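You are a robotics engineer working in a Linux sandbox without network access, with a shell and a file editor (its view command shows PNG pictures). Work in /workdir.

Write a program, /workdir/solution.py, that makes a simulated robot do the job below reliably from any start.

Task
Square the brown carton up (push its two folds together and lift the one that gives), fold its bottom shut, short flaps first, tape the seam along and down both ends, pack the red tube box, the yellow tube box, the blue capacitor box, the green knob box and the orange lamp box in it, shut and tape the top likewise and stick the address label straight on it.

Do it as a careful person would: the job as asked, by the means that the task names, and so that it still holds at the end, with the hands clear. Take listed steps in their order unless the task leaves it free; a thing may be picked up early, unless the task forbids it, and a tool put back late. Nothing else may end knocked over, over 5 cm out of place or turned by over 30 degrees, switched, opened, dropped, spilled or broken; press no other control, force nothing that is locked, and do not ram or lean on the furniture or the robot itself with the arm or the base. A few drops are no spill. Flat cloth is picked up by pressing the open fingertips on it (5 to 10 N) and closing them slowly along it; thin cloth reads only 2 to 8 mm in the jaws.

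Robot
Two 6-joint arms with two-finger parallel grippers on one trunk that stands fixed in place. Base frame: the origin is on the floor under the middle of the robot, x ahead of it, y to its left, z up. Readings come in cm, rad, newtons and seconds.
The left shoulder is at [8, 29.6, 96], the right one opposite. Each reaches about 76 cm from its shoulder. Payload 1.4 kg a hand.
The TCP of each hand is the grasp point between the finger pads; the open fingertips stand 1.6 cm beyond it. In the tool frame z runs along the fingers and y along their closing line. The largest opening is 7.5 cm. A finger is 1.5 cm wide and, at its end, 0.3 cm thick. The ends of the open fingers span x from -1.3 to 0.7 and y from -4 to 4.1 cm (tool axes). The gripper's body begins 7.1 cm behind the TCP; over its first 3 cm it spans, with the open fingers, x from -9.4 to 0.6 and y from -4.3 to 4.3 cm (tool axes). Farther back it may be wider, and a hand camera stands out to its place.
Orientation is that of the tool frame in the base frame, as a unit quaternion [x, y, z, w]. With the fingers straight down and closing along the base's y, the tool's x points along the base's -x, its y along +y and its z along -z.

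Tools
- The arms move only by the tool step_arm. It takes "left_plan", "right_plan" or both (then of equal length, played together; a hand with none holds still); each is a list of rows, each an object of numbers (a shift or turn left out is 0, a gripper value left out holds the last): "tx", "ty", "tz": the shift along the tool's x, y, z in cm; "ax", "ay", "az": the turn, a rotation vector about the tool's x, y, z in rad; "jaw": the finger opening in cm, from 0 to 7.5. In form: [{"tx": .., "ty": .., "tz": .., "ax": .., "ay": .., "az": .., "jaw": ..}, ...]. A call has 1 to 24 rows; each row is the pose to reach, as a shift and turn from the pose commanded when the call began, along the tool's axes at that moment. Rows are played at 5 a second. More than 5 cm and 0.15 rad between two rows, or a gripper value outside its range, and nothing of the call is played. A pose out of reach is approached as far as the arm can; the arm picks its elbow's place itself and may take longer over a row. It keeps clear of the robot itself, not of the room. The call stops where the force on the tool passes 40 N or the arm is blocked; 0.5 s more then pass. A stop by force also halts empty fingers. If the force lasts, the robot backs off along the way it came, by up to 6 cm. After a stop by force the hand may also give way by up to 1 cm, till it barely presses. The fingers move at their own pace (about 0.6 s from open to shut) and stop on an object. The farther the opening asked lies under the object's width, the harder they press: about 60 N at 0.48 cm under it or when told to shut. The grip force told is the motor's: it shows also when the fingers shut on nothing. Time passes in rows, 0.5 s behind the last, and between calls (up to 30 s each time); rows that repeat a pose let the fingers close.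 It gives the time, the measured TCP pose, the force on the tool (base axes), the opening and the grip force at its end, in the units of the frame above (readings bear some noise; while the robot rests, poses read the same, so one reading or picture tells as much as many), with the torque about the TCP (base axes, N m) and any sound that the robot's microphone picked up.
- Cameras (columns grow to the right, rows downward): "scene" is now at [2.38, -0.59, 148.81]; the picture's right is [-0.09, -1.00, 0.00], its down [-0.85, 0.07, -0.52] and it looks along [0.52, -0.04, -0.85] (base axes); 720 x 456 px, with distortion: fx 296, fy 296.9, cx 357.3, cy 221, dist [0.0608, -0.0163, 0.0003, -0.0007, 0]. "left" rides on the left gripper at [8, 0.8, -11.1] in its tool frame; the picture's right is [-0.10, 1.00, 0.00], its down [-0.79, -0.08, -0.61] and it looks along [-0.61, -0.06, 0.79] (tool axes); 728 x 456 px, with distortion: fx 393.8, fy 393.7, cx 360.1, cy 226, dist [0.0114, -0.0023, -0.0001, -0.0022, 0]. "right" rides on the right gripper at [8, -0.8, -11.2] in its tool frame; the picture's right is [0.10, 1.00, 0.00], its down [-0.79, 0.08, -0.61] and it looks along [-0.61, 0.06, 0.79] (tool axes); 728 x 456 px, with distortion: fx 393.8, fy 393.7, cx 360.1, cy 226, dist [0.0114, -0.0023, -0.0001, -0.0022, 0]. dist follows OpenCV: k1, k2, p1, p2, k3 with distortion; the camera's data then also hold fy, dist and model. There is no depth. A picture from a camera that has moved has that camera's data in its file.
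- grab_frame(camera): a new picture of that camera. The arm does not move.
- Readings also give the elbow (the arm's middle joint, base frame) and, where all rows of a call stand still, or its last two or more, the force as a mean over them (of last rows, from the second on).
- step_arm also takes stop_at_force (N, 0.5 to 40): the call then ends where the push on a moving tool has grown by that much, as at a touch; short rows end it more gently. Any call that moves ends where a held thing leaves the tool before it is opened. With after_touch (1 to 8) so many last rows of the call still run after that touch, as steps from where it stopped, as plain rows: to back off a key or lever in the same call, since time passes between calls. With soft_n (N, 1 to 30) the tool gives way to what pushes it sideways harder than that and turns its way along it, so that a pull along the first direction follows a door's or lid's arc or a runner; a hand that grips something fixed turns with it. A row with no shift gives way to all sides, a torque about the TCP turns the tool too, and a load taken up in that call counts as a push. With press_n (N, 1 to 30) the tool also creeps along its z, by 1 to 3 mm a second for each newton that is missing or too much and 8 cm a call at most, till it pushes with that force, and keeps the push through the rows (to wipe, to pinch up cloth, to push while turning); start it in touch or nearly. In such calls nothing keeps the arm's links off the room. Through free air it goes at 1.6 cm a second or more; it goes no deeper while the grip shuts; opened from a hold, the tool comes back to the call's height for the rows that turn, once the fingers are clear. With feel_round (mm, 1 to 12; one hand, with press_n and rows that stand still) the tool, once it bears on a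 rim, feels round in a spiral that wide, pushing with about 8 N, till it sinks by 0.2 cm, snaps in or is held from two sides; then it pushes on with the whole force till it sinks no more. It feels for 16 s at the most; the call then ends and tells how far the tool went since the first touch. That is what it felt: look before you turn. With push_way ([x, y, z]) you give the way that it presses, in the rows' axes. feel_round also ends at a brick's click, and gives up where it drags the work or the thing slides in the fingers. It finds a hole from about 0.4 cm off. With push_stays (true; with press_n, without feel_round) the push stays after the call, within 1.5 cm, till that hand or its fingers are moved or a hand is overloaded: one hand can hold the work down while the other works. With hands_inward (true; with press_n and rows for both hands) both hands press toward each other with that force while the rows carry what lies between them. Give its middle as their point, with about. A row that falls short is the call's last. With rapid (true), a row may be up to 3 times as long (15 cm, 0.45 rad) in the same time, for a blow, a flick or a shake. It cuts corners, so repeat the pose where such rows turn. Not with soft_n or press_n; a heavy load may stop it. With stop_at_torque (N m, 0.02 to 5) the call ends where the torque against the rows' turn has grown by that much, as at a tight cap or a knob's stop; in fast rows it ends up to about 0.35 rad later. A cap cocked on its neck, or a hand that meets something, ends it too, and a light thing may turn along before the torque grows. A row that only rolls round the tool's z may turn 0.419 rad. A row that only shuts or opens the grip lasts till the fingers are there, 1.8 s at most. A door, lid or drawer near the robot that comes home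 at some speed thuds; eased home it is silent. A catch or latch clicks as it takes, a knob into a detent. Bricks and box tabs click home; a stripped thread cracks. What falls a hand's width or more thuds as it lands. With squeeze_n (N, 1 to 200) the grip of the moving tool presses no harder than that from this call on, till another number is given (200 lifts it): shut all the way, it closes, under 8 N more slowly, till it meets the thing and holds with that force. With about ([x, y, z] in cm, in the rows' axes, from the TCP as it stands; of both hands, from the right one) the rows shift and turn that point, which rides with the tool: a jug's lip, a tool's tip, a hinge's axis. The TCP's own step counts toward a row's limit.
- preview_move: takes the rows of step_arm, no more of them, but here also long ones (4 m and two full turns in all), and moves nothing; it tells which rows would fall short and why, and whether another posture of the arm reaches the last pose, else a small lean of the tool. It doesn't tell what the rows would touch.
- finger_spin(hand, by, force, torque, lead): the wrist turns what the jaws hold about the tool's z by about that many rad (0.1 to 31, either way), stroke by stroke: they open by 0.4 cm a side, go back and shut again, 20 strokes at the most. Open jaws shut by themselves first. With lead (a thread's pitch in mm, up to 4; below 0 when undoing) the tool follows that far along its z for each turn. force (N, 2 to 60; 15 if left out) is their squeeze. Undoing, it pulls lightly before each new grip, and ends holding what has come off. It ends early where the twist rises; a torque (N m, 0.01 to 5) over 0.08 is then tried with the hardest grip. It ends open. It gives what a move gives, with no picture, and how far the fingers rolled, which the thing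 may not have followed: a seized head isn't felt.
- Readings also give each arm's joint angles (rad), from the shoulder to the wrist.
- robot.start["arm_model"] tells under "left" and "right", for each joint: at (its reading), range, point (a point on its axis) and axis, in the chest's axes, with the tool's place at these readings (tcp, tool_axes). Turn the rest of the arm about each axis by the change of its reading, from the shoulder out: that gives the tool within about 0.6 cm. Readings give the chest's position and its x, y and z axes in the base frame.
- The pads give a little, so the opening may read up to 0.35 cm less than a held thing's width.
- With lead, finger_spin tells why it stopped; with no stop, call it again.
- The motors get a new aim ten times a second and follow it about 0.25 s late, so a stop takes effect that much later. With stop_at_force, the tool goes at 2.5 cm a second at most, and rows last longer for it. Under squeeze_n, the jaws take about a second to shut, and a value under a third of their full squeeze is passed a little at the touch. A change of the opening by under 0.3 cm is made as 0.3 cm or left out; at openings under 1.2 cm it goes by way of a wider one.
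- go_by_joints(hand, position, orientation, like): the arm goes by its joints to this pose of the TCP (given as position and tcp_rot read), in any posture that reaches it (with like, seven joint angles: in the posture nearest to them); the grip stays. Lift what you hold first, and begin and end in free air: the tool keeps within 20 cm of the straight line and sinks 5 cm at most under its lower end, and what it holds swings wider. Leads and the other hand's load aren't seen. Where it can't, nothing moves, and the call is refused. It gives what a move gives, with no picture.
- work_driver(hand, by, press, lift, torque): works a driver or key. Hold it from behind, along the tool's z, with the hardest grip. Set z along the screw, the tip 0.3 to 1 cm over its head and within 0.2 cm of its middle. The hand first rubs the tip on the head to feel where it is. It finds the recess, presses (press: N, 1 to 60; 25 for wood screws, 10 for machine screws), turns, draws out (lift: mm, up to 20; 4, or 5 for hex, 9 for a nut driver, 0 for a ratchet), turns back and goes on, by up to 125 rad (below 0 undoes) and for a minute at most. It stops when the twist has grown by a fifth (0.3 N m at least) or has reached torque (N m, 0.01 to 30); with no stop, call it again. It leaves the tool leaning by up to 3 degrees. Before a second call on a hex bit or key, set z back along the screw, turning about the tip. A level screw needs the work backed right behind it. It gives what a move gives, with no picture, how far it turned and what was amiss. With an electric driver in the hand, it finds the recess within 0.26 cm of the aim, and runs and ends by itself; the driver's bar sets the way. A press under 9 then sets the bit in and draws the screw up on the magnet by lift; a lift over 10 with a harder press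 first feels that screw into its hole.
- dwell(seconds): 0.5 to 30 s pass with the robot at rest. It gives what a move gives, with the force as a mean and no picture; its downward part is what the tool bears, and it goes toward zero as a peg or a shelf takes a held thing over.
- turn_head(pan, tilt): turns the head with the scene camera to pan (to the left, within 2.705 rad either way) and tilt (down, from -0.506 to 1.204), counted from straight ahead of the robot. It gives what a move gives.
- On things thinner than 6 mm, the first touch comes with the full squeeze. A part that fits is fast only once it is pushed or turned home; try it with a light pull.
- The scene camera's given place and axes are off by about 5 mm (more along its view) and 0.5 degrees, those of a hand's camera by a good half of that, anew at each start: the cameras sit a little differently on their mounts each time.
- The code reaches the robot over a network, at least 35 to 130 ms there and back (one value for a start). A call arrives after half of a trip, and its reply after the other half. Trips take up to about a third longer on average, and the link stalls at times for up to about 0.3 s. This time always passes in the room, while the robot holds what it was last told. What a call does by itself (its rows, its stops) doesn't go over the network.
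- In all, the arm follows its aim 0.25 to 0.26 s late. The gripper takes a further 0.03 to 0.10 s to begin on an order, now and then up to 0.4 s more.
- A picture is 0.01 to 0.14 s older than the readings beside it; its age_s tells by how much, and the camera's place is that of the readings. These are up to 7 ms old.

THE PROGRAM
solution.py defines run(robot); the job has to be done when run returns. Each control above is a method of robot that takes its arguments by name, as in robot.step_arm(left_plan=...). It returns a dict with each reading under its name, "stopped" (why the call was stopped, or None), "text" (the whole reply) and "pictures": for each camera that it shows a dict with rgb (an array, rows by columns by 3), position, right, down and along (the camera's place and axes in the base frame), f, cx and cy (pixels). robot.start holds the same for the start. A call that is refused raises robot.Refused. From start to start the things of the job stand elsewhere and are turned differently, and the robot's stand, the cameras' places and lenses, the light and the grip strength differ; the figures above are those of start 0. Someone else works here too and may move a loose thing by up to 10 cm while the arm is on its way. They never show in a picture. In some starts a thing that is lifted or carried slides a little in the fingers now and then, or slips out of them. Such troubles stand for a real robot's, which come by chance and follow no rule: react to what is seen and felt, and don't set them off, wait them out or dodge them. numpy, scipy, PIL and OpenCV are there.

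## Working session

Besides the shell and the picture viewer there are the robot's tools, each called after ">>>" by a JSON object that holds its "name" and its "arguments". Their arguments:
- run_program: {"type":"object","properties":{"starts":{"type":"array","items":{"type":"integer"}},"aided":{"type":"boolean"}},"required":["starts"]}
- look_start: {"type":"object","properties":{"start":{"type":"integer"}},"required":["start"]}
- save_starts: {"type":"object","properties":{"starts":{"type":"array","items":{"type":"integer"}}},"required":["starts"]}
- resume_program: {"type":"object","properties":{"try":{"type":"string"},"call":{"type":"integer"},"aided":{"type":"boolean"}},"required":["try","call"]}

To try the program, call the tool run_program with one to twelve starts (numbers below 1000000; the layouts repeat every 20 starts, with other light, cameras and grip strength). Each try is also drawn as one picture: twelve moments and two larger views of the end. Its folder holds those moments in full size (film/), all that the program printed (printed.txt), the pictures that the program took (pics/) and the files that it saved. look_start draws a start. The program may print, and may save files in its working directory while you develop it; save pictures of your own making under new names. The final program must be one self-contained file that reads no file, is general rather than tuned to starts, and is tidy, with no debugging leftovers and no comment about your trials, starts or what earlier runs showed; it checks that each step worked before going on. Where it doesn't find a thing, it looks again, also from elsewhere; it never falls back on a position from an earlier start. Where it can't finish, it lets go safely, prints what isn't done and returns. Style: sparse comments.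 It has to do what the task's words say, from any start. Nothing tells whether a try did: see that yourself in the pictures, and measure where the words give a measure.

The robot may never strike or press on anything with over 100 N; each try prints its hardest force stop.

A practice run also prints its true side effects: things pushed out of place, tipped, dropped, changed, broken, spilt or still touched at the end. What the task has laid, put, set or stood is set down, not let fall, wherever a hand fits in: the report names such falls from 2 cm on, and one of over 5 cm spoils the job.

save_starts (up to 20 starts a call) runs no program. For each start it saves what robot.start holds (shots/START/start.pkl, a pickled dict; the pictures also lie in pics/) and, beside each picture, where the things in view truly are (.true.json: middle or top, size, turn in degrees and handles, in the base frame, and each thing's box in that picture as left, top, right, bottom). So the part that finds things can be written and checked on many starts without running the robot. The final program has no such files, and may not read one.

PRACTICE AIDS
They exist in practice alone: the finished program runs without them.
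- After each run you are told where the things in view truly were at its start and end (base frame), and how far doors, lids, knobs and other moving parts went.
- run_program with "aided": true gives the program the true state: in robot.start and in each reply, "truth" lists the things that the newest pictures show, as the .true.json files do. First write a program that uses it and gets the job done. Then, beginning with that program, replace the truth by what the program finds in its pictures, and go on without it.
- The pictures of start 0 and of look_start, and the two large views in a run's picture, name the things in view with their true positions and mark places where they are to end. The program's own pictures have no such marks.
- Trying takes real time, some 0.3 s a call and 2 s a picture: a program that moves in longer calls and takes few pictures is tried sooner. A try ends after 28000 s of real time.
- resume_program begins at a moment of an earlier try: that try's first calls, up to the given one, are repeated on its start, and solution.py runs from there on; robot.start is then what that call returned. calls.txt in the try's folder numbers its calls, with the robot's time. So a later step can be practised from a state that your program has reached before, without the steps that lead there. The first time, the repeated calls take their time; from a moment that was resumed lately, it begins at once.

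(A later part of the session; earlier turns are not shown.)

```bash
cd /workdir && ls runs | tail -15 && wc -l src/*.py && cat src/b_arm.py
```

```text
080_start2
080_start3
080_start5
081_start100
081_start102
081_start103
081_start105
081_start110
081_start111
081_start112
081_start113
081_start115
081_start117
081_start118
081_start119
  124 src/a_geom.py
  294 src/b_arm.py
  406 src/c_sight.py
 1014 src/d_job.py
   14 src/e_run.py
 1852 total


# ---------------------------------------------------------------- arms

UPPER, FORE, BEND, WRIST = 26.4, 25.225, 0.2404, 7.38
HAND = vec(4.4, 0, 16.68)
LIMITS = np.array([[-2.58, 3.01], [-1.53, 2.05], [0.45, 3.05], [-1.535, 1.535], [0.04, 3.10], [-2.059, 2.059]])
SPARE = 0.035
FRICTION = np.radians([0.38, 1.35, 1.0, 1.15, 1.25, 1.15])
DROOP = np.radians([0, -0.15, -0.2, 0, 0, 0])
STIFFNESS = vec(80, 80, 80, 10, 10, 10)
FINGER = np.array([[-0.3, 0.2, 0.9, 0.8], [-1.3, 0.4, -1.3, 1.6], [-1.5, 0.6, -4, 1.9], [-4.8, 0.6, -4.5, 1.9]])
PALM = np.array([[x, y, -8, 2.4] for x in (-1.4, -7.4) for y in (-2.4, 2.4)] + [[-4.4, 0, -12, 3.3], [-4.4, 0, -15, 3.3]]
                + [[9, 0, -12.3, 2.3], [5, 0, -13, 1.4], [1.5, 0, -13, 1.4]])
HOME = vec(0, -0.6, 1.9, 0.6, 1.57, 0)


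class Arm:
    """Joint angles are as read; poses are true ones, that is, corrected by offset and bias."""

    def __init__(self, side):
        self.side = side
        self.sign = -1 if side == 'left' else 1
        self.base = vec(6, -30 * self.sign, 96)
        self.offset, self.bias = np.zeros(6), np.zeros(3)
        self.trim = np.zeros(6)
        self.way = np.zeros(6)
        self.load = self.weight = self.cargo = None
        self.busy = False
        self.held = np.zeros((0, 4))

    def chain(self, q):
        s, d = self.sign, np.degrees(q)
        R1 = rz(s * d[0])
        shoulder = self.base + 2 * R1[:, 0]
        elbow = shoulder + UPPER * R1 @ ry(d[1])[:, 2]
        pitch = elbow + FORE * R1 @ ry(d[1] + d[2] - np.degrees(BEND))[:, 2]
        R4 = R1 @ ry(d[1] + d[2] + d[3])
        wrist = pitch + WRIST * R4[:, 2]
        R = R4 @ rx(s * (d[4] - 90)) @ rz(s * d[5])
        points = np.array([self.base, shoulder, elbow, pitch, wrist, wrist])
        spins = np.array([s * Z, R1[:, 1], R1[:, 1], R1[:, 1], s * R4[:, 0], s * R[:, 2]])
        return wrist + R @ HAND, R, points, spins

    def pose(self, q=None):
        P, R = self.chain((self.q if q is None else q) + self.offset)[:2]
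        return P + self.bias, R

    def solve(self, P, R):
        """Joints for a pose and their least distance from a limit (negative: out of reach)."""
        s = self.sign
        w = P - R @ HAND - self.base - self.bias
        yaw = np.arctan2(w[1], w[0])
        M = rz(-np.degrees(yaw)) @ R
        lean = np.arctan2(M[0, 2], M[2, 2])
        r, h = np.hypot(w[0], w[1]) - 2 - WRIST * np.sin(lean), w[2] - WRIST * np.cos(lean)
        c = (r * r + h * h - UPPER ** 2 - FORE ** 2) / (2 * UPPER * FORE)
        bend = np.arccos(np.clip(c, -1, 1))
        q2 = np.arctan2(r, h) - np.arctan2(FORE * np.sin(bend), UPPER + FORE * np.cos(bend))
        q4 = wrap(lean - q2 - bend - BEND, 2 * np.pi)
        q = vec(s * yaw, q2, bend + BEND, q4, np.pi / 2 - s * np.arcsin(np.clip(M[1, 2], -1, 1)),
                s * np.arctan2(M[1, 0], M[1, 1])) - self.offset
        return q, min((q - LIMITS[:, 0]).min(), (LIMITS[:, 1] - q).min()) - max(0, c - 1)

    def joints(self, P, R):
        """Joints for a pose; at a limit the fingertips keep their place and the hand leans a little."""
        q, room = self.solve(P, R)
        if room > SPARE:
            return q

        def miss(q):
            P1, R1 = self.pose(q)
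            return np.r_[P1 - P + TIP * (R1 - R)[:, 2], 3 * rotvec(R1 @ R.T)]
        low, high = LIMITS[:, 0] + SPARE, LIMITS[:, 1] - SPARE
        fit = least_squares(miss, np.clip(q, low + 1e-6, high - 1e-6), bounds=(low, high), ftol=1e-4)
        if np.linalg.norm(fit.fun) > 0.6:
            raise Failed(f'the {self.side} hand cannot reach {np.round(P)}')
        return fit.x

    def balls(self, q):
        """Centres and radii of balls that cover the arm and what it holds."""
        P, R, (_, _, elbow, pitch, wrist, _), spins = self.chain(q + self.offset)
        fingers = [FINGER * vec(1, s, 1, 1) + vec(0, s * self.width / 2, 0, 0) for s in (-1, 1)]
        hand = np.vstack(fingers + [PALM, self.held])
        knee = pitch + turn(BEND * spins[2]) @ (elbow - pitch)
        motor = -self.sign * spins[4]
        links = np.vstack([elbow, np.linspace(knee, pitch, 6), (pitch + wrist) / 2 + 3 * motor, np.linspace(wrist, wrist + 6 * motor, 3)])
        return np.vstack([P + hand[:, :3] @ R.T, links]) + self.bias, np.r_[hand[:, 3], [6.2] * 2, [4.5] * 5, [3.6] * 4]

    def hand(self, swing, lean, roll=0):
        """Leans the fingers forward, swings them inward and rolls them, mirrored for the two arms."""
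        return rz(self.sign * swing) @ ry(-lean) @ rz(self.sign * roll) @ DOWN

    def yielding(self, q, force, point):
        """How far the joints give while the tool exerts a force at a point of its own frame."""
        P, R, points, spins = self.chain(q + self.offset)
        return (np.cross(P + R @ point - points, force) * spins).sum(1) / 100 / STIFFNESS

    def command(self, q):
        """Motor aim that brings the joints to q against friction and load."""
        step = q - self.goal
        self.way = np.where(np.abs(step) > 5e-4, np.sign(step), self.way)
        self.goal = q
        aim = q + FRICTION * self.way + DROOP + self.trim
        for load in (self.load, self.weight):
            if load is not None:
                aim = aim + self.yielding(q, *load)
        return np.clip(aim, LIMITS[:, 0] - vec(0, 0, 0.1, 0, 0, 0), LIMITS[:, 1])

    def read(self, reply):
        k = self.side + '_'
        self.q = np.delete(reply[k + 'joint angles'], 2)
        self.force = np.array(reply[k + 'contact_force'])
        self.width = reply[k + 'grip_width']

    def rest(self):
        self.aim, self.goal = self.q.copy(), self.q.copy()
        self.way, self.trim = np.zeros(6), np.zeros(6)

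    @property
    def target(self):
        return self.pose(self.goal)

    @property
    def tip(self):
        P, R = self.pose()
        return P + TIP * R[:, 2]


class Body:
    def __init__(self, robot):
        self.robot = robot
        self.left, self.right = self.arms = Arm('left'), Arm('right')
        self.room = {'platform': (vec(0, 0, 80), np.eye(3), vec(17.5, 43.5, 6.3)),
                     'mast': (vec(-3, 0, 125), np.eye(3), vec(4, 4, 40)),
                     'table': (vec(60, 0, TABLE - 10), np.eye(3), vec(50, 70, 10))}
        self.heard = ''
        self.note(robot.start)
        for arm in self.arms:
            arm.rest()

    def note(self, reply):
        for arm in self.arms:
            arm.read(reply)
        self.heard += ''.join(line for line in reply['text'].splitlines() if line.startswith('heard'))
        return reply

    def drive(self, aims, jaws=None, **options):
        """Plays lists of motor aims."""
        n = max(map(len, aims.values()))
        rows = {arm: [arm.aim] for arm in aims}
        for k in range(n):
            ends = {arm: (rows[arm][-1], a[min(k, len(a) - 1)]) for arm, a in aims.items()}
            parts = 1
            for arm, (a, b) in ends.items():
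                (P0, R0), (P1, R1) = arm.chain(a)[:2], arm.chain(b)[:2]
                parts = max(parts, int(np.linalg.norm(P1 - P0) / 4.7) + 1,
                            int(np.linalg.norm(rotvec(R0.T @ R1)) / 0.143) + 1)
            for arm, (a, b) in ends.items():
                rows[arm] += steps(a, b, parts)
        for first in range(1, len(next(iter(rows.values()))), 24):
            plans = {}
            for arm, qs in rows.items():
                start = inverse(arm.chain(arm.aim)[:2])
                plan = plans[arm.side + '_plan'] = []
                for q in qs[first:first + 24]:
                    P, R = compose(start, arm.chain(q)[:2])
                    plan.append(dict(zip(('tx', 'ty', 'tz', 'ax', 'ay', 'az'), np.r_[P, rotvec(R)].tolist())))
                    if jaws and arm in jaws:
                        plan[-1]['jaw'] = float(jaws[arm])
                    arm.aim = q
            reply = self.note(self.robot.step_arm(**plans, **options))
            if reply['stopped']:
                for arm in self.arms:
                    arm.rest()
                raise Failed(reply['stopped'])
            if last := re.search(r'row (\d+): the arm would meet', reply['text']):
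                for arm, qs in rows.items():
                    arm.aim, arm.goal = qs[first + int(last[1]) - 2], arm.q
                raise Failed('an arm would meet the robot')

    def track(self, frames, jaws=None, at=vec(0, 0, TIP), **options):
        """Plays one frame a row; a frame gives for each arm a pose and the force to exert at a tool point."""
        joints = [{arm: arm.joints(*pose) for arm, (pose, _) in frame.items()} for frame in frames]
        aims = {arm: [] for arm in frames[0]}
        for frame, qs in zip(frames, joints):
            for arm, (_, force) in frame.items():
                arm.load = None if force is None else (force, at)
                aims[arm].append(arm.command(qs[arm]))
        self.drive(aims, jaws, **options)

    def glide(self, goals, speed=2.0, jaws=None, **options):
        """Straight lines to poses, at about speed cm a row and without any force."""
        starts = {arm: arm.target for arm in goals}
        n = 1 + int(max(max(np.linalg.norm(goals[arm][0] - P) / speed,
                            np.linalg.norm(rotvec(goals[arm][1] @ R.T)) / min(0.12, 0.06 * speed))
                        for arm, (P, R) in starts.items()))
        self.track([{arm: (blend(starts[arm], goals[arm], s), None) for arm in goals} for s in steps(0, 1, n)],
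                   jaws, **options)

    def move(self, arm, *poses, **options):
        for pose in poses:
            self.glide({arm: pose}, **options)

    def shift(self, arm, by, **options):
        P, R = arm.target
        self.glide({arm: (P + by, R)}, **options)

    def press(self, forces, rows=5, at=vec(0, 0, TIP)):
        """Changes the forces that the hands exert where they stand."""
        old = {arm: arm.load[0] if arm.load else np.zeros(3) for arm in forces}
        self.track([{arm: (arm.target, old[arm] + (force - old[arm]) * s) for arm, force in forces.items()}
                    for s in steps(0, 1, rows)], at=at)

    def settle(self, *arms, rounds=2):
        """Removes what is left of the joints' lag, in free air."""
        for _ in range(rounds):
            aims = {}
            for arm in arms:
                miss = arm.goal - arm.q
                off = np.abs(miss) > np.radians([0.08, 0.12, 0.12, 0.25, 0.3, 0.6])
                if off.any():
                    arm.trim = arm.trim + miss * off * np.where(miss * arm.way < 0, 0.5, 1)
                    arm.way = np.where(off, np.sign(miss), arm.way)
                    aims[arm] = [arm.command(arm.goal)]
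            if aims:
                self.drive(aims)

    def jaws(self, openings, **options):
        self.drive({arm: [arm.aim] for arm in openings}, openings, **options)

    def wait(self, seconds):
        self.note(self.robot.dwell(seconds=seconds))

    def gauge(self, arm, without=()):
        """A function that tells how far the arm is from everything else at given joints."""
        centres, frames, halves = map(np.array, zip(*(v for k, v in self.room.items() if k not in without)))
        other = self.left if arm is self.right else self.right
        others, sizes = other.balls(other.goal)

        def clearance(q):
            points, radii = arm.balls(q)
            d = np.abs((points - centres[:, None]) @ frames) - halves[:, None]
            to_blocks = np.linalg.norm(np.maximum(d, 0), axis=2) + np.minimum(d.max(2), 0)
            to_other = np.linalg.norm(points - others[:, None], axis=2) - sizes[:, None]
            return (np.vstack([to_blocks, to_other]) - radii).min()
        return clearance

    def route(self, arm, goal):
        """Joint angles along a clear way to the goal."""
        clearance, start = self.gauge(arm), arm.goal
        first, last = clearance(start), clearance(goal)

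        def line(a, b):
            return steps(a, b, int(np.abs(b - a) @ vec(12, 11, 9, 7, 6, 5)) + 1)

        def clear(q):
            return clearance(q) > min(3, first - 0.3 + slope * np.abs(q - start).sum(), last - 0.3 + slope * np.abs(q - goal).sum())

        rng = np.random.default_rng(0)
        for spread, slope in ((0, 3), (0.15, 3), (0.3, 3), (0, 1.5), (0.15, 1.5), (0.3, 1.5), (0.5, 1.5), (0.5, 0.7), (0.8, 0.7)):
            ways = []
            for k in range(150 if spread else 1):
                vias = np.array([start, goal] if k % 2 else [(start + goal) / 2])
                vias += spread * rng.normal(size=vias.shape) * vec(0.6, 0.7, 0.8, 1, 1, 1) * (k % 3 > 0)
                vias += min(2 * spread, 1) * rng.random() ** 2 * (HOME - vias) * vec(0, 1, 1, 1, 1, 0)
                vias = np.clip(vias, LIMITS[:, 0] + 0.12, LIMITS[:, 1] - 0.12)
                stops = [start, *vias, goal]
                if all(map(clear, vias)):
                    ways.append([q for a, b in zip(stops, stops[1:]) for q in line(a, b)])
            for way in sorted(ways, key=len):
                if all(map(clear, way[1::3] + way[2::3] + way[::3])):
                    return way
        raise Failed(f'no clear way for the {arm.side} arm')

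    def travel(self, arm, goal, jaw=None):
        """Takes an arm to a pose or to joint angles, round whatever is in the way."""
        goal = arm.joints(*goal) if isinstance(goal, tuple) else goal
        arm.trim, arm.load = np.zeros(6), None
        if jaw is not None and jaw < arm.width - 0.3:
            self.jaws({arm: jaw})
        if np.abs(goal - arm.goal).max() > 1e-3:
            self.drive({arm: [arm.command(q) for q in self.route(arm, goal)]})
            self.realign(arm)
        if jaw is not None and jaw > arm.width + 0.3:
            self.jaws({arm: jaw})

    def realign(self, arm):
        """In free air, sets the commanded pose absolutely where a stop has left it in doubt."""
        if np.linalg.norm(arm.pose()[0] - arm.target[0]) > 1.5 or np.abs(arm.q - arm.goal).max() > 0.07:
            P, R = arm.chain(arm.aim)[:2]
            with suppress(self.robot.Refused):
                self.note(self.robot.go_by_joints(hand=arm.side, position=P.tolist(), like=np.insert(arm.aim, 2, 0).tolist(),
                                                  orientation=Rotation.from_matrix(R).as_quat().tolist()))
```

```bash
cd /workdir && for s in 103 111 113 115; do echo "=== $s"; cat runs/081_start$s/printed.txt; done
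```

```text
=== 103
Trying again: stopped in row 8 (right hand): the held thing left the tool; the commanded pose is now the measured one
Trying again: stopped in row 1 (right hand): the force on the tool passed its limit at 207 N (the readings are from after the stop); the commanded pose is now the measured one
Trying again: stopped in row 8 (right hand): the held thing left the tool; the commanded pose is now the measured one
Done.
=== 111
Stopped: stopped in row 12 (right hand): the arm was blocked (hand on something outside); the commanded pose is now the measured one. Not done: stick the label on.
=== 113
Trying again: the fingers took the feeder with the label
Trying again: the label is nowhere to be seen
Trying again: the label is nowhere to be seen
Stopped: the left hand cannot reach [ 66. -56.  86.]. Not done: stick the label on.
=== 115
Trying again: an arm would meet the robot
Trying again: an arm would meet the robot
Trying again: an arm would meet the robot
Trying again: an arm would meet the robot
Trying again: a long flap does not fold
Trying again: stopped in row 7 (right hand): the held thing left the tool; the commanded pose is now the measured one
Done.
```

```bash
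cd /workdir && sed -n 1,520p src/d_job.py
```

```text
# ---------------------------------------------------------------- the job

EMPTY = 1.5
FLOOR = 0.8
LANES = -2.6, 3
PACKING_TILTS, ALL_TILTS = (25, 15), (25, 15, 0, 35, 45, -10)
ROLLER, GUN_WEIGHT = vec(10.7, -6.1, 0), vec(-0.8, -1, 0)
GUN_BALLS = np.array([[0, 0, 0, 5.6], [6.7, -4.8, 0, 2.8], [10.2, -5.4, 0, 3]] + [[x, -2.8, 0, 1.8] for x in (-17.5, -14.5, -11.5)])
TAPING_GRIP = vec(-7.7, -2.8, -0.4), ry(-15) @ rz(180) @ DOWN
TURNING_GRIP = vec(-9.3, -2.8, -0.3), ry(-20) @ DOWN
FLANK = vec(-3.5, 0, -1.5)
LABEL_GRIP = tip(vec(-3.7, 0, 0), ry(-65) @ rz(-90) @ DOWN)
LABEL_PLACE = -3.8
BULK = {'gun': {'gun': cuboid([-18.8, 5], [-5, 5], [-2.9, 3.1]), 'roller': cuboid([4, 11.8], [-7.4, -2.5], [-2.9, 3.1])},
        'label': {'label': cuboid([-5.7, 5.7], [-3.8, 3.8], [-0.3, 0.3]), 'feeder': cuboid([-2.7, 12.6], [-5.3, 5.3], [-7.5, 1.5])},
        'paper': {f'paper {k}': cuboid([-a, a], [-b, b], [0, 30]) for k, (a, b) in enumerate(((6.2, 2.6), (4.9, 4.9), (2.6, 6.2)))},
        **{name: {name: cuboid(*zip(-size / 2, size / 2))} for name, size in BOXES.items()}}


def standoff(pose):
    """Where a hand sees what it would take at this pose."""
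    return compose(pose, (vec(3.5, 0, -9), np.eye(3)))


def approach(pose):
    return [standoff(pose), raised(pose, 3.5), pose]


class Job:
    def __init__(self, body, sight):
        self.body, self.sight = body, sight
        self.left, self.right = self.arms = body.arms
        self.room, self.poses = body.room, sight.poses
        self.unpacked, self.intrusions, self.berths = list(BOXES), {}, {}
        self.carton = self.bench = self.edges = self.gun_home = self.gun_spot = self.roller = None

    # ---- getting about

    def rate(self, arm, way, without=()):
        """How well a list of poses is within reach and clear of the room: 1.2 at best, bad below 0."""
        solved = [arm.solve(*pose) for pose in way]
        reach = np.degrees(min(room for _, room in solved)) / 8
        return reach - 100 if reach < 0.3 else min(1.2, reach, *map(self.body.gauge(arm, without), [q for q, _ in solved]))

    def best(self, arm, options, way, without=()):
        """The option whose way rates best, the earlier of equals."""
        most, choice = -np.inf, None
        for k, option in enumerate(options):
            if most < 1.2 - 0.005 * k and (rating := self.rate(arm, way(option), without) - 0.005 * k) > most:
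                most, choice = rating, option
        return choice

    def rest(self, *arms):
        for arm in arms or self.arms:
            if not arm.busy:
                self.body.travel(arm, HOME)

    def recover(self):
        """Lifts the hands, sets down what they carry and takes them out of the way; a hand on the seam stays."""
        lost = [name for name in map(self.loss, self.arms) if name]
        for arm in self.arms:
            if arm.busy:
                self.hold()
            elif np.abs(arm.goal - HOME).max() > 0.2:
                with suppress(Failed):
                    self.body.shift(arm, 8 * unit(2 * Z - arm.target[1][:, 2]))
                self.body.realign(arm)
        for arm in self.arms:
            if arm.cargo:
                self.lay_gun(self.gun_spot) if arm.cargo[0] == 'gun' else self.set_down(arm, [self.stage()])
        self.rest()
        for name in lost:
            if self.sight.spot(name, [self.sight.shoot()]):
                self.note(name)

    def loss(self, arm):
        """Shuts a carrying hand again; names its load if that is gone."""
        if arm.cargo:
            name = arm.cargo[0]
            self.body.jaws({arm: 0})
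            self.body.wait(2)
            if arm.width < EMPTY:
                self.drop_cargo(arm)
                self.note(name)
                return name

    def regroup(self):
        """Whether the hands could be cleared."""
        for _ in range(3):
            try:
                self.recover()
                return True
            except (Failed, self.body.robot.Refused) as trouble:
                print(f'Cannot clear the hands yet: {trouble}')
        return False

    def give_up(self):
        self.left.busy = False
        self.regroup()

    def drop_cargo(self, arm):
        arm.cargo, arm.weight, arm.held = None, None, arm.held[:0]

    def tried(self, action, *args):
        """Whether an action went through; if not, the hands are made ready for another go."""
        try:
            action(*args)
            return True
        except Failed as trouble:
            print(f'Trying again: {trouble}')
            if not self.regroup():
                raise
            if not self.left.busy:
                with suppress(Failed):
                    self.look()
            return False

    def attempt(self, action, *args):
        if not any(self.tried(action, *args) for _ in range(3)):
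            action(*args)

    # ---- knowing the room

    def note(self, name, pose=None):
        """Keeps a thing's pose, also as an obstacle."""
        pose = self.poses[name] = pose or self.poses[name]
        if name == 'label':
            pose = self.poses[name] = pose[0], rz(wrap(heading(pose[1]), 180))
        self.room.update({part: around(pose, corners) for part, corners in BULK[name].items()})
        return pose

    def place(self, carton):
        self.carton, self.room['carton'] = carton, carton.block
        self.poses['carton'], self.sight.shapes['carton'] = carton.base, carton.shape

    def survey(self):
        body, room = self.body, self.room
        unknown = {'far': block(98, 0, 0, 50, 80, 31), 'low': block(50, 0, 0, 50, 80, 12), 'wall': block(0, 94, 0, 100, 50, 90)}
        room.update(unknown)
        body.note(body.robot.turn_head(pan=0, tilt=0.98))
        self.rest()
        views = self.sight.calibrate()
        for name in THINGS:
            if not (self.sight.spot(name, views) or self.sight.spot(name, self.sight.sweep())):
                raise Failed(f'the {name} is nowhere to be seen')
        del room['far'], room['low']
        x, y, _ = self.poses['table'][0]
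        self.edges = x - TABLE_HALF[0], y + TABLE_HALF[1], y - TABLE_HALF[1]
        room['wall'] = block(0, self.edges[1] + 50, 0, 100, 50, 90)
        room['card'] = *compose(self.poses['card'], (vec(7.7, 0, 13.3), ry(30))), vec(0.8, 21.4, 15.4)
        for name in ('gun', 'paper', 'label', *BOXES):
            self.note(name)
        self.place(self.sight.flat_carton(views))
        self.bench = max(product(np.arange(41, 33, -1.0), np.arange(0, -6, -1.0)), key=self.bench_merit)

    def bench_merit(self, spot):
        x, y = spot
        wrist = np.linalg.norm(self.poses['paper'][0][:2] - (x + 9.3, y + 34.7)) - 10
        return min(self.leeway(block(x, y, 0, 14, 12.6)), wrist, x - self.edges[0] - 9, 1.5) + 0.05 * x + 0.15 * y

    @property
    def aslant(self):
        """The carton's place and yaw at which the wrists can do the long flaps and the label."""
        return max(self.bench[0] - 1.5, 37), min(self.bench[1], -3), 19

    def leeway(self, zone):
        """Distance of a zone from the things that have to stay where they are."""
        P, R, _ = self.room['card']
        card = P - 10 * R[:, 2], R, vec(0.8, 21.4, 5.4)
        return min(apart(zone, other) for other in (card, self.room['label'], self.room['feeder'], self.room['paper 1']))

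    def search(self, name):
        self.rest()
        if not self.sight.spot(name, self.sight.sweep()):
            raise Failed(f'the {name} is nowhere to be seen')
        return self.note(name)

    def look(self):
        """Measures the carton, with the hands out of the way."""
        self.rest()
        view = self.sight.shoot()
        guesses, fits = [self.carton], []
        if self.carton.stance == 'flat' and self.carton.angle > 2:
            guesses = [replace(self.carton, angle=angle) for angle in range(3, 106, 4)]
        for reach, swing in ((5, 20), (14, 60), (26, 30)):
            fits += [self.sight.carton(view, guess, reach, swing) for guess in guesses]
            carton, score = max(fits, key=lambda fit: fit[1])
            if score > 0.65:
                break
        if score < 0.42:
            raise Failed(f'the carton is not {self.carton.stance} as it should be')
        self.place(carton)
        self.catch_up(view)
        return view

    def catch_up(self, view):
        """Notes the boxes that someone has moved."""
        for name in (name for name in self.unpacked if name in self.room):
            pose, score = self.sight.measure(name, view, 12)
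            if score > 0.6 and np.linalg.norm(pose[0] - self.poses[name][0]) > 1.5:
                self.note(name, pose)

    def shows(self, view, carton):
        """Whether a view shows this state of the carton rather than the one last noted."""
        found, score = self.sight.carton(view, carton)
        if not carton.flaps:
            return view.taped(found.seam, range(-8, 9, 2)).mean() > 0.5
        return score > self.sight.carton(view, self.carton)[1]

    def reach_for(self, arm, name, grips, opening):
        """Looks at a thing from close by and brings the open hand round it; gives the grip taken."""
        body, without = self.body, ['table', *BULK[name]]
        for _ in range(5):
            before = self.poses[name]
            grip = self.best(arm, grips, lambda g: approach(compose(before, g)), without)
            if body.gauge(arm, without)(arm.joints(*compose(before, grip))) < -2:
                raise Failed(f'there is no room to take the {name}')
            body.travel(arm, standoff(compose(before, grip)), jaw=7)
            if not self.sight.spot(name, [self.sight.shoot(arm)], 12):
                self.search(name)
                continue
            P, R = self.poses[name]
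            pose = self.note(name, (P, before[1] @ rz(wrap(heading(R) - heading(before[1]), 360 if name == 'gun' else 180))))
            if np.linalg.norm(P - before[0]) < 2 and pose[1][:, 0] @ before[1][:, 0] > 0.98:
                break
        else:
            raise Failed(f'the {name} is not where it seemed to be')
        pose = compose(pose, grip)
        body.move(arm, raised(pose, 3.5), speed=1.5, jaws={arm: opening})
        body.settle(arm)
        body.move(arm, pose, speed=0.8)
        return grip

    def stroke(self, ways, force):
        """Sets closed fingertips down on something and draws it along lists of poses."""
        body = self.body
        for arm, way in ways.items():
            body.travel(arm, raised(way[0], 4), jaw=0)
        body.glide({arm: raised(way[0], 1.5) for arm, way in ways.items()}, speed=1)
        body.settle(*ways)
        body.glide({arm: way[0] for arm, way in ways.items()}, speed=0.6)
        body.press({arm: -force * Z for arm in ways})
        rows = [[(b, force * (0.5 * unit(b[0] - a[0] + 1e-6) - Z)) for a, b in zip(way, way[1:])] for way in ways.values()]
        body.track([dict(zip(ways, row)) for row in zip(*rows)])
        body.press({arm: 0 * Z for arm in ways}, 4)
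        body.glide({arm: raised(way[-1], 5) for arm, way in ways.items()})

    # ---- squaring up

    def flat_way(self, goal):
        """The flat carton's way to a goal: it turns about its middle before, while or after it shifts."""
        start, middle = self.carton, sum(FOLDS) / 2 * Y
        ends = [placed(carton.base, middle) for carton in (start, goal)]
        n = 4 + int(np.linalg.norm(ends[1] - ends[0]) + abs(goal.yaw - start.yaw) / 3)
        ways = []
        for shifting, turning in (((0, 1), (0, 1)), ((0, 0.35), (0.25, 1)), ((0.5, 1), (0, 0.5))):
            ways.append([])
            for share in np.linspace(0, 1, n):
                yaw = np.interp(share, turning, (start.yaw, goal.yaw))
                x, y, _ = ends[0] + (ends[1] - ends[0]) * np.interp(share, shifting, (0, 1)) - rz(yaw) @ middle
                ways[-1].append(Carton('flat', x, y, yaw))
        return max(ways, key=lambda way: sum(min(self.leeway(carton.block), 1.5) for carton in way))

    def lay_out(self):
        """Clears the bench and draws the flat carton onto it."""
        x, y = min(self.bench[0], 38), self.bench[1]
        while x > 32.5 and self.leeway(block(x, y + 4, 0, 13.6, 16.3)) < 0.7:
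            x -= 0.5
        goal = replace(self.carton, x=x, y=y, yaw=0)
        for _ in range(4):
            way = self.flat_way(goal)
            self.make_room([carton.block for carton in way[len(way) // 4::3] + [goal]] + [block(x, y - 31, 0, 7, 9)])
            self.look()
            if self.carton.near(goal, *((2, 5.5) if self.carton.angle < 5 else (4, 10))):
                return self.fetch_far_boxes()
            way = self.flat_way(goal)

            def poses(arm, point):
                points = [placed(carton.base, vec(*point, 1.1)) for carton in way]
                return [tip(P, rz(np.degrees(np.arctan2(*(P - arm.base)[1::-1]))) @ ry(-6) @ DOWN) for P in points]
            ways = {}
            for arm in self.arms:
                points = [(a, sum(FOLDS) / 2 - arm.sign * b) for b in (17, 14, 11, 8, 5) for a in (0, -10, 10)]
                ways[arm] = poses(arm, self.best(arm, points, lambda point: poses(arm, point)[::2], ['carton', 'table']))
            self.stroke(ways, 8)
            self.place(goal)
            self.look()
        raise Failed('the flat carton does not slide')

    def push_folds(self, height, force):
        """Pushes the two folds together, lifts the right one and bends the corners past square, so that they stay."""
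        body, left, right, c = self.body, self.left, self.right, self.carton
        (a, b), W, opening = FOLDS, rz(c.yaw), 2 * height - 0.6

        def stop(y, z, fy=0, fz=0, lean=35):
            return compose(c.base, tip(vec(0, y, z), rx(-lean) @ ry(-10) @ DOWN)), W @ vec(0, fy, fz)

        def backstop(angle, lean):
            """The left hand gives way to the leaning wall, but keeps the carton from sliding off."""
            back = max(0, 10.5 * np.sin(np.radians(angle - 58 - lean)) / np.sin(np.radians(angle)))
            return stop(a + back, low, min(0, back - 2), -4, lean)

        def corner(angle, fy=0, fz=0, dy=0, dz=0):
            """The upper finger at the right fold: first its edge, then its face, leaning over the corner."""
            tilt, lean, beyond = (np.interp(angle, [12, 45, 90, 135], v) for v in ([30, -8, -28, -33], [10, 15, 25, 33], [0, 1.5, 2.2, 2.2]))
            G = rx(tilt) @ ry(-lean) @ DOWN
            point = vec(0, a - FOLDS[0] + b + 17 + dy, level + dz) - 17 * rx(-angle) @ Y
            return compose(c.base, (point - G @ vec(0, opening / 2 + 0.3 + 0.2 * beyond, TIP - beyond), G)), W @ vec(0, fy, fz)

        def both(angle, force, **shift):
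            _, fy, fz = force * unit(24 * Y + 17 * rx(-angle) @ Y)
            return {left: stop(a, low, -0.8 * fy, -5), right: corner(angle, fy, fz, **shift)}

        def span():
            P, R = right.pose()
            return np.linalg.norm(left.tip - P - R @ vec(0, opening / 2, TIP))
        # The fold gives only to a push at the height of its crease: the lower fingertip on the table sets that.
        flat, level = c.angle < 6, height - 0.6
        angle = 2 if flat else c.angle
        body.travel(left, stop(a + 0.9, 4)[0], jaw=0)
        body.travel(right, corner(angle, dy=-0.7 if flat else -2, dz=3.8 * flat)[0], jaw=opening)
        body.jaws({right: opening})
        body.settle(left, right)
        body.track([{left: stop(a + 0.9, h + 0.2), right: corner(angle, dy=-0.7, dz=h * flat)} for h in steps(3.8, 0, 6)])
        body.press({left: -6 * Z, right: -2.5 * flat * Z}, 4)
        _, a, low = placed(inverse(c.base), left.tip) - 0.25 * Y
        gap = a - FOLDS[0] + 0.7
        body.track([{left: stop(a + 0.25, low, -4 * s, -6), right: corner(angle, 6 * s * flat, -2.5 * flat, dy=gap * (s - 1))} for s in steps(0, 1, 8)])
        a += 0.25
        if flat:
            before = span()
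            body.track([both(x, 8) for x in steps(2, 9, 5)] + [both(9, f) for f in steps(8, force, 6)]
                       + [both(x, np.interp(x, [14, 28], [force, 7])) for x in steps(9, 30, 14)])
            if span() > before - 0.6:
                body.track([both(x, 3) for x in steps(30, 3, 10)])
                body.glide({left: stop(a + 2, 3)[0], right: corner(2, dy=-2, dz=3)[0]}, speed=0.6)
                return print('Trying again: the fold does not give')
            angle = 30
        self.place(replace(c, angle=90))
        body.track([both(x, np.interp(x - angle, [0, 15], [7 if flat else 2, 6])) for x in steps(angle, 88, 3 + int(88 - angle) // 3)])
        lean = self.best(left, (50, 43, 35), lambda lean: [backstop(x, lean)[0] for x in (88, 125, 138)], ['carton', 'table'])
        body.track([{left: backstop(88, 35 + (lean - 35) * s), right: corner(88, 4, -10 * s)} for s in steps(0, 1, 6)])
        body.track([{left: backstop(x, lean), right: corner(x, np.interp(x, [88, 112], [4, 0]), -np.interp(x, [88, 112, 138], [10, 8, 6]))}
                    for x in steps(88, 138, 22)])
        body.wait(10)
        body.track([{right: corner(x, 0, -np.interp(x, [85, 138], [0, 4]), dz=np.interp(x, [65, 90], [2, 0]))} for x in steps(138, 65, 24)])
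        body.press({left: 0 * Z}, 2)
        body.glide({arm: (arm.target[0] + W @ vec(0, -3 * arm.sign, 5), arm.target[1]) for arm in self.arms}, speed=0.8)

    def square_up(self):
        for height, force in ((0.95, 18), (1.1, 21), (0.85, 24), (1.2, 24), (1, 26)):
            self.attempt(self.lay_out)
            self.tried(self.push_folds, height, force)
            self.look()
            if self.carton.angle > 68:
                return self.place(replace(self.carton, stance='lying', flaps=4))
        raise Failed('the carton does not square up')

    # ---- moving the carton

    def flank(self, arm, cartons, depth):
        """How an open hand leans against its end of the carton."""
        options = [ry(pitch) @ rx(arm.sign * lean) @ rz(roll) @ DOWN for roll in (-90, 90) for lean in (45, 35) for pitch in (0, -8)]
        return self.best(arm, options, lambda R: [c.at(vec(0, -arm.sign * (LONG + 3), depth), R) for c in cartons], ['carton'])

    def slide(self, goal):
        """Takes the carton between both open hands and slides it."""
        body, start = self.body, self.carton
        depth = -7 if start.stance == 'inverted' else -2.5
        grips = {arm: self.flank(arm, (start, goal), depth) for arm in self.arms}

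        def hands(carton, gap, force=0, up=0):
            return {arm: carton.push(vec(0, -arm.sign * (LONG + 0.2 + gap), depth + up), R, arm.sign * force * Y)
                    for arm, R in grips.items()}
        for arm, (pose, _) in hands(start, 4, up=4).items():
            body.travel(arm, pose, jaw=6)
        n = 3 + int(np.linalg.norm(goal.middle - start.middle) + abs(goal.yaw - start.yaw) / 3)
        body.track([hands(start, g, up=max(0, 2 * g - 4)) for g in steps(4, 0, 8)] + [hands(start, 0, f) for f in steps(0, 8, 4)]
                   + [hands(start.toward(goal, s), 0, 8) for s in steps(0, 1, n)]
                   + [hands(goal, 0, f) for f in steps(8, 0, 4)] + [hands(goal, g, up=g) for g in steps(0, 4, 5)])
        self.place(goal)
        self.look()

    def bring(self, x, y, yaw, cm, degrees):
        goal = replace(self.carton, x=x, y=y, yaw=yaw)
        for share in (1, 1.5):
            if not self.carton.near(goal, cm, degrees):
                self.slide(self.carton.toward(goal, share))
        if not self.carton.near(goal, cm + 2, degrees + 5):
            raise Failed('the carton does not slide')

    def spin(self, by):
        """One clockwise stroke with a fingertip at each of two opposite corners."""
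        body, start = self.body, self.carton
        normal = wrap(start.yaw + 65, 90) - 65
        wall, half = (SHORT, LONG) if abs(wrap(normal - start.yaw, 180)) < 45 else (LONG, SHORT)
        by = min(by, normal + 118)
        drift = vec(self.aslant[0] + 1, self.bench[1]) - start.middle[:2]
        drift *= min(1, by / 25 / max(np.linalg.norm(drift), 0.1))
        goal = replace(start, x=start.x + drift[0], y=start.y + drift[1], yaw=start.yaw - by)

        def pose(arm, R, share, gap=0, up=0):
            frame = start.toward(goal, share).frame[0], rz(normal - by * share)
            return compose(frame, tip(vec(arm.sign * (wall + 0.7 + gap), -arm.sign * (half - 3.2), up - 2.5), R))
        options = {self.right: ((105, 45, 0), (105, 35, 0), (105, 25, 0), (90, 20, 0)),
                   self.left: ((45, 45, 0), (60, 40, 0), (30, 50, -30), (45, 40, 30), (45, 30, 0), (45, 30, -30), (45, 20, 0))}
        grips = {arm: self.best(arm, [rz(a) @ ry(-b) @ rz(c) @ DOWN for a, b, c in turns],
                                lambda R: [pose(arm, R, s, 2.5 * (s in (0, 1))) for s in np.linspace(0, 1, 7)], ['carton'])
                 for arm, turns in options.items()}

        def hands(*args):
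            return {arm: (pose(arm, R, *args), None) for arm, R in grips.items()}
        for arm, (P, _) in hands(0, 2.5, 5).items():
            body.travel(arm, P, jaw=0)
        body.track([hands(0, 2.5, z) for z in steps(5, 0, 4)] + [hands(0, g) for g in steps(2.5, 0, 4)]
                   + [hands(s) for s in steps(0, 1, 2 + int(by / 3.5))]
                   + [hands(1, g) for g in steps(0, 2, 3)] + [hands(1, 2, z) for z in steps(0, 5, 4)])
        self.place(goal)
        self.look()

    def turn_round(self, yaw):
        """Half a turn on the table; the carton's frame is then turned back, to about this yaw."""
        for _ in range(7):
            if self.carton.yaw + 180 < yaw + 12:
                return self.place(replace(self.carton, yaw=self.carton.yaw + 180))
            self.tried(self.spin, self.carton.yaw + 183 - yaw)
        raise Failed('the carton does not turn')

    def tumble(self, stance, flaps, pitch, grip):
        """Lifts the carton between both hands at grip (ahead of, above its middle) and rolls it by pitch."""
        self.make_room()
        body, start, goal = self.body, self.carton, Carton(stance, *self.bench, 0, flaps)
        ends = (start.middle + rz(start.yaw) @ vec(grip[0], 0, grip[1]), goal.middle + ry(pitch) @ vec(grip[0], 0, grip[1]))
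        high = max(ends[0][2], ends[1][2]) + (4.5 if 'inverted' in (start.stance, stance) else 4)

        def hands(way, share, gap=0, force=0, z=None, weight=0):
            carton = start.toward(goal, way)
            W = rz(carton.yaw)
            point = carton.middle + W @ ry(pitch * share) @ vec(grip[0], 0, grip[1])
            point[2] = (ends[int(share)][2] if z is None else z) + max(0, 2 * gap - 3)
            return {arm: (tip(point - arm.sign * (LONG + 0.2 + gap) * W[:, 1],
                              W @ ry(middle + pitch * (share - 0.5)) @ rx(arm.sign * (78 - 2 * gap)) @ rz(-arm.sign * 90) @ DOWN),
                          arm.sign * force * W[:, 1] + weight * Z) for arm in self.arms}

        def carried(s):
            return hands(np.interp(s, [0.04, 0.3], [0, 1]), np.interp(s, [0.12, 0.88], [0, 1]), 0, 10, weight=1.3,
                         z=np.interp(s, [0, 0.28, 0.72, 1], [ends[0][2], high, high, ends[1][2] + 1]))
        merits, gauges = {}, {arm: body.gauge(arm, ['carton', 'table']) for arm in self.arms}
        for middle in range(-42, -13, 4):
            frames = [hands(0, 0, 3.5), *map(carried, np.linspace(0, 1, 9)), hands(1, 1, 2)]
            solved = [(arm, *arm.solve(*pose)) for frame in frames for arm, (pose, _) in frame.items()]
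            merits[middle] = sum(min(room - 0.15, 0) + 0.1 * min(gauges[arm](q) - 0.5, 0) for arm, q, room in solved)
        middle = max(merits, key=lambda m: merits[m] - 1e-4 * abs(m + 30))
        for arm, (pose, _) in hands(0, 0, 3.5).items():
            body.travel(arm, pose, jaw=4)
        body.track([hands(0, 0, g) for g in steps(3.5, 0, 10)] + [hands(0, 0, 0, f) for f in steps(0, 10, 6)])
        floor = ends[1][2] - 0.3
        body.track([carried(s) for s in steps(0, 1, 38)] + [hands(1, 1, 0, 10, floor + u, u) for u in steps(1.3, 0, 5)])
        body.track([hands(1, 1, 0, f, floor) for f in steps(10, 0, 5)] + [hands(1, 1, g) for g in steps(0, 3.5, 7)])
        self.place(goal)
        if self.shows(self.look(), start):
            self.place(start)
            self.look()
            raise Failed('the carton has not turned over')

    def turn_bottom_up(self):
        self.attempt(self.tumble, 'inverted', 4, 90, (0, 0))

    def stand_upright(self):
        self.attempt(self.bring, *self.bench, 0, 3, 6)
        self.attempt(self.tumble, 'lying', 0, -90, (0, -1.3))
        self.attempt(self.tumble, 'upright', 4, -90, (2.6, 2.5))

    # ---- boxes

    def box_grips(self, name, tilts):
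        size = BOXES[name]
        return [(rz(flip) @ vec(along, 0, 2.4 - size[2] / 2), rz(flip) @ ry(-tilt) @ DOWN)
                for tilt in tilts for along in (0, -size[0] / 5, size[0] / 5) for flip in (0, 180)]

    def room_to_grip(self, arm, name, pose, tilts):
        arm.width, width = min(BOXES[name][1] + 2.2, 7.5), arm.width
        rating = max(self.rate(arm, approach(compose(pose, grip)), [name, 'table']) for grip in self.box_grips(name, tilts))
        arm.width = width
        return rating

    def packable(self, arm, name, pose):
        """How well a box can be taken from this pose once the carton stands upright."""
        self.room['upright'] = Carton('upright', *self.bench, 0, 4).block
        rating = self.room_to_grip(arm, name, pose, PACKING_TILTS)
        del self.room['upright']
        return rating

    def arm_for(self, name, tilts):
        pose = self.poses[name]
        arm = max(self.arms, key=lambda a: min(self.room_to_grip(a, name, pose, tilts), 0.5) - 0.2 * a.sign * np.sign(pose[0][1] + 10))
        self.rest(self.right if arm is self.left else self.left)
        return arm

    def draw_out(self, name):
        """Draws a box by its top to where the fingers fit round it."""
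        body, (P, R, half) = self.body, self.room[name]
        others = [solid for k, solid in self.room.items() if k not in (name, 'table', 'platform')]

        def way(shift, G):
            P, R, half = self.room[name]
            behind = 0.4 * shift / np.abs(shift @ R / half).max()
            return [tip(P + half[2] * Z - behind + k * shift, G) for k in np.linspace(0, 1, 4 + int(np.linalg.norm(shift) * 1.5))]

        def poses(*option):
            path = way(*option)
            return [standoff(path[0]), raised(path[0], 4), *path[::6], path[-1]]
        body.jaws({arm: 0 for arm in self.arms})
        shifts = [length * rz(angle) @ X for angle in range(0, 360, 12) for length in (5, 8, 11, 14)]
        shifts = [s for s in shifts if all(apart((P + k * s, R, half), other) > 0.3 for k in (0.3, 0.65, 1) for other in others)]
        shifts.sort(key=lambda s: 0.03 * np.linalg.norm(s) - min(
            max(self.room_to_grip(arm, name, (P + k * s, R), ALL_TILTS[:4]) for arm in self.arms) for k in (0.8, 1)))
        for shift, arm in product(shifts, sorted(self.arms, key=lambda a: a.sign * P[1])):
```

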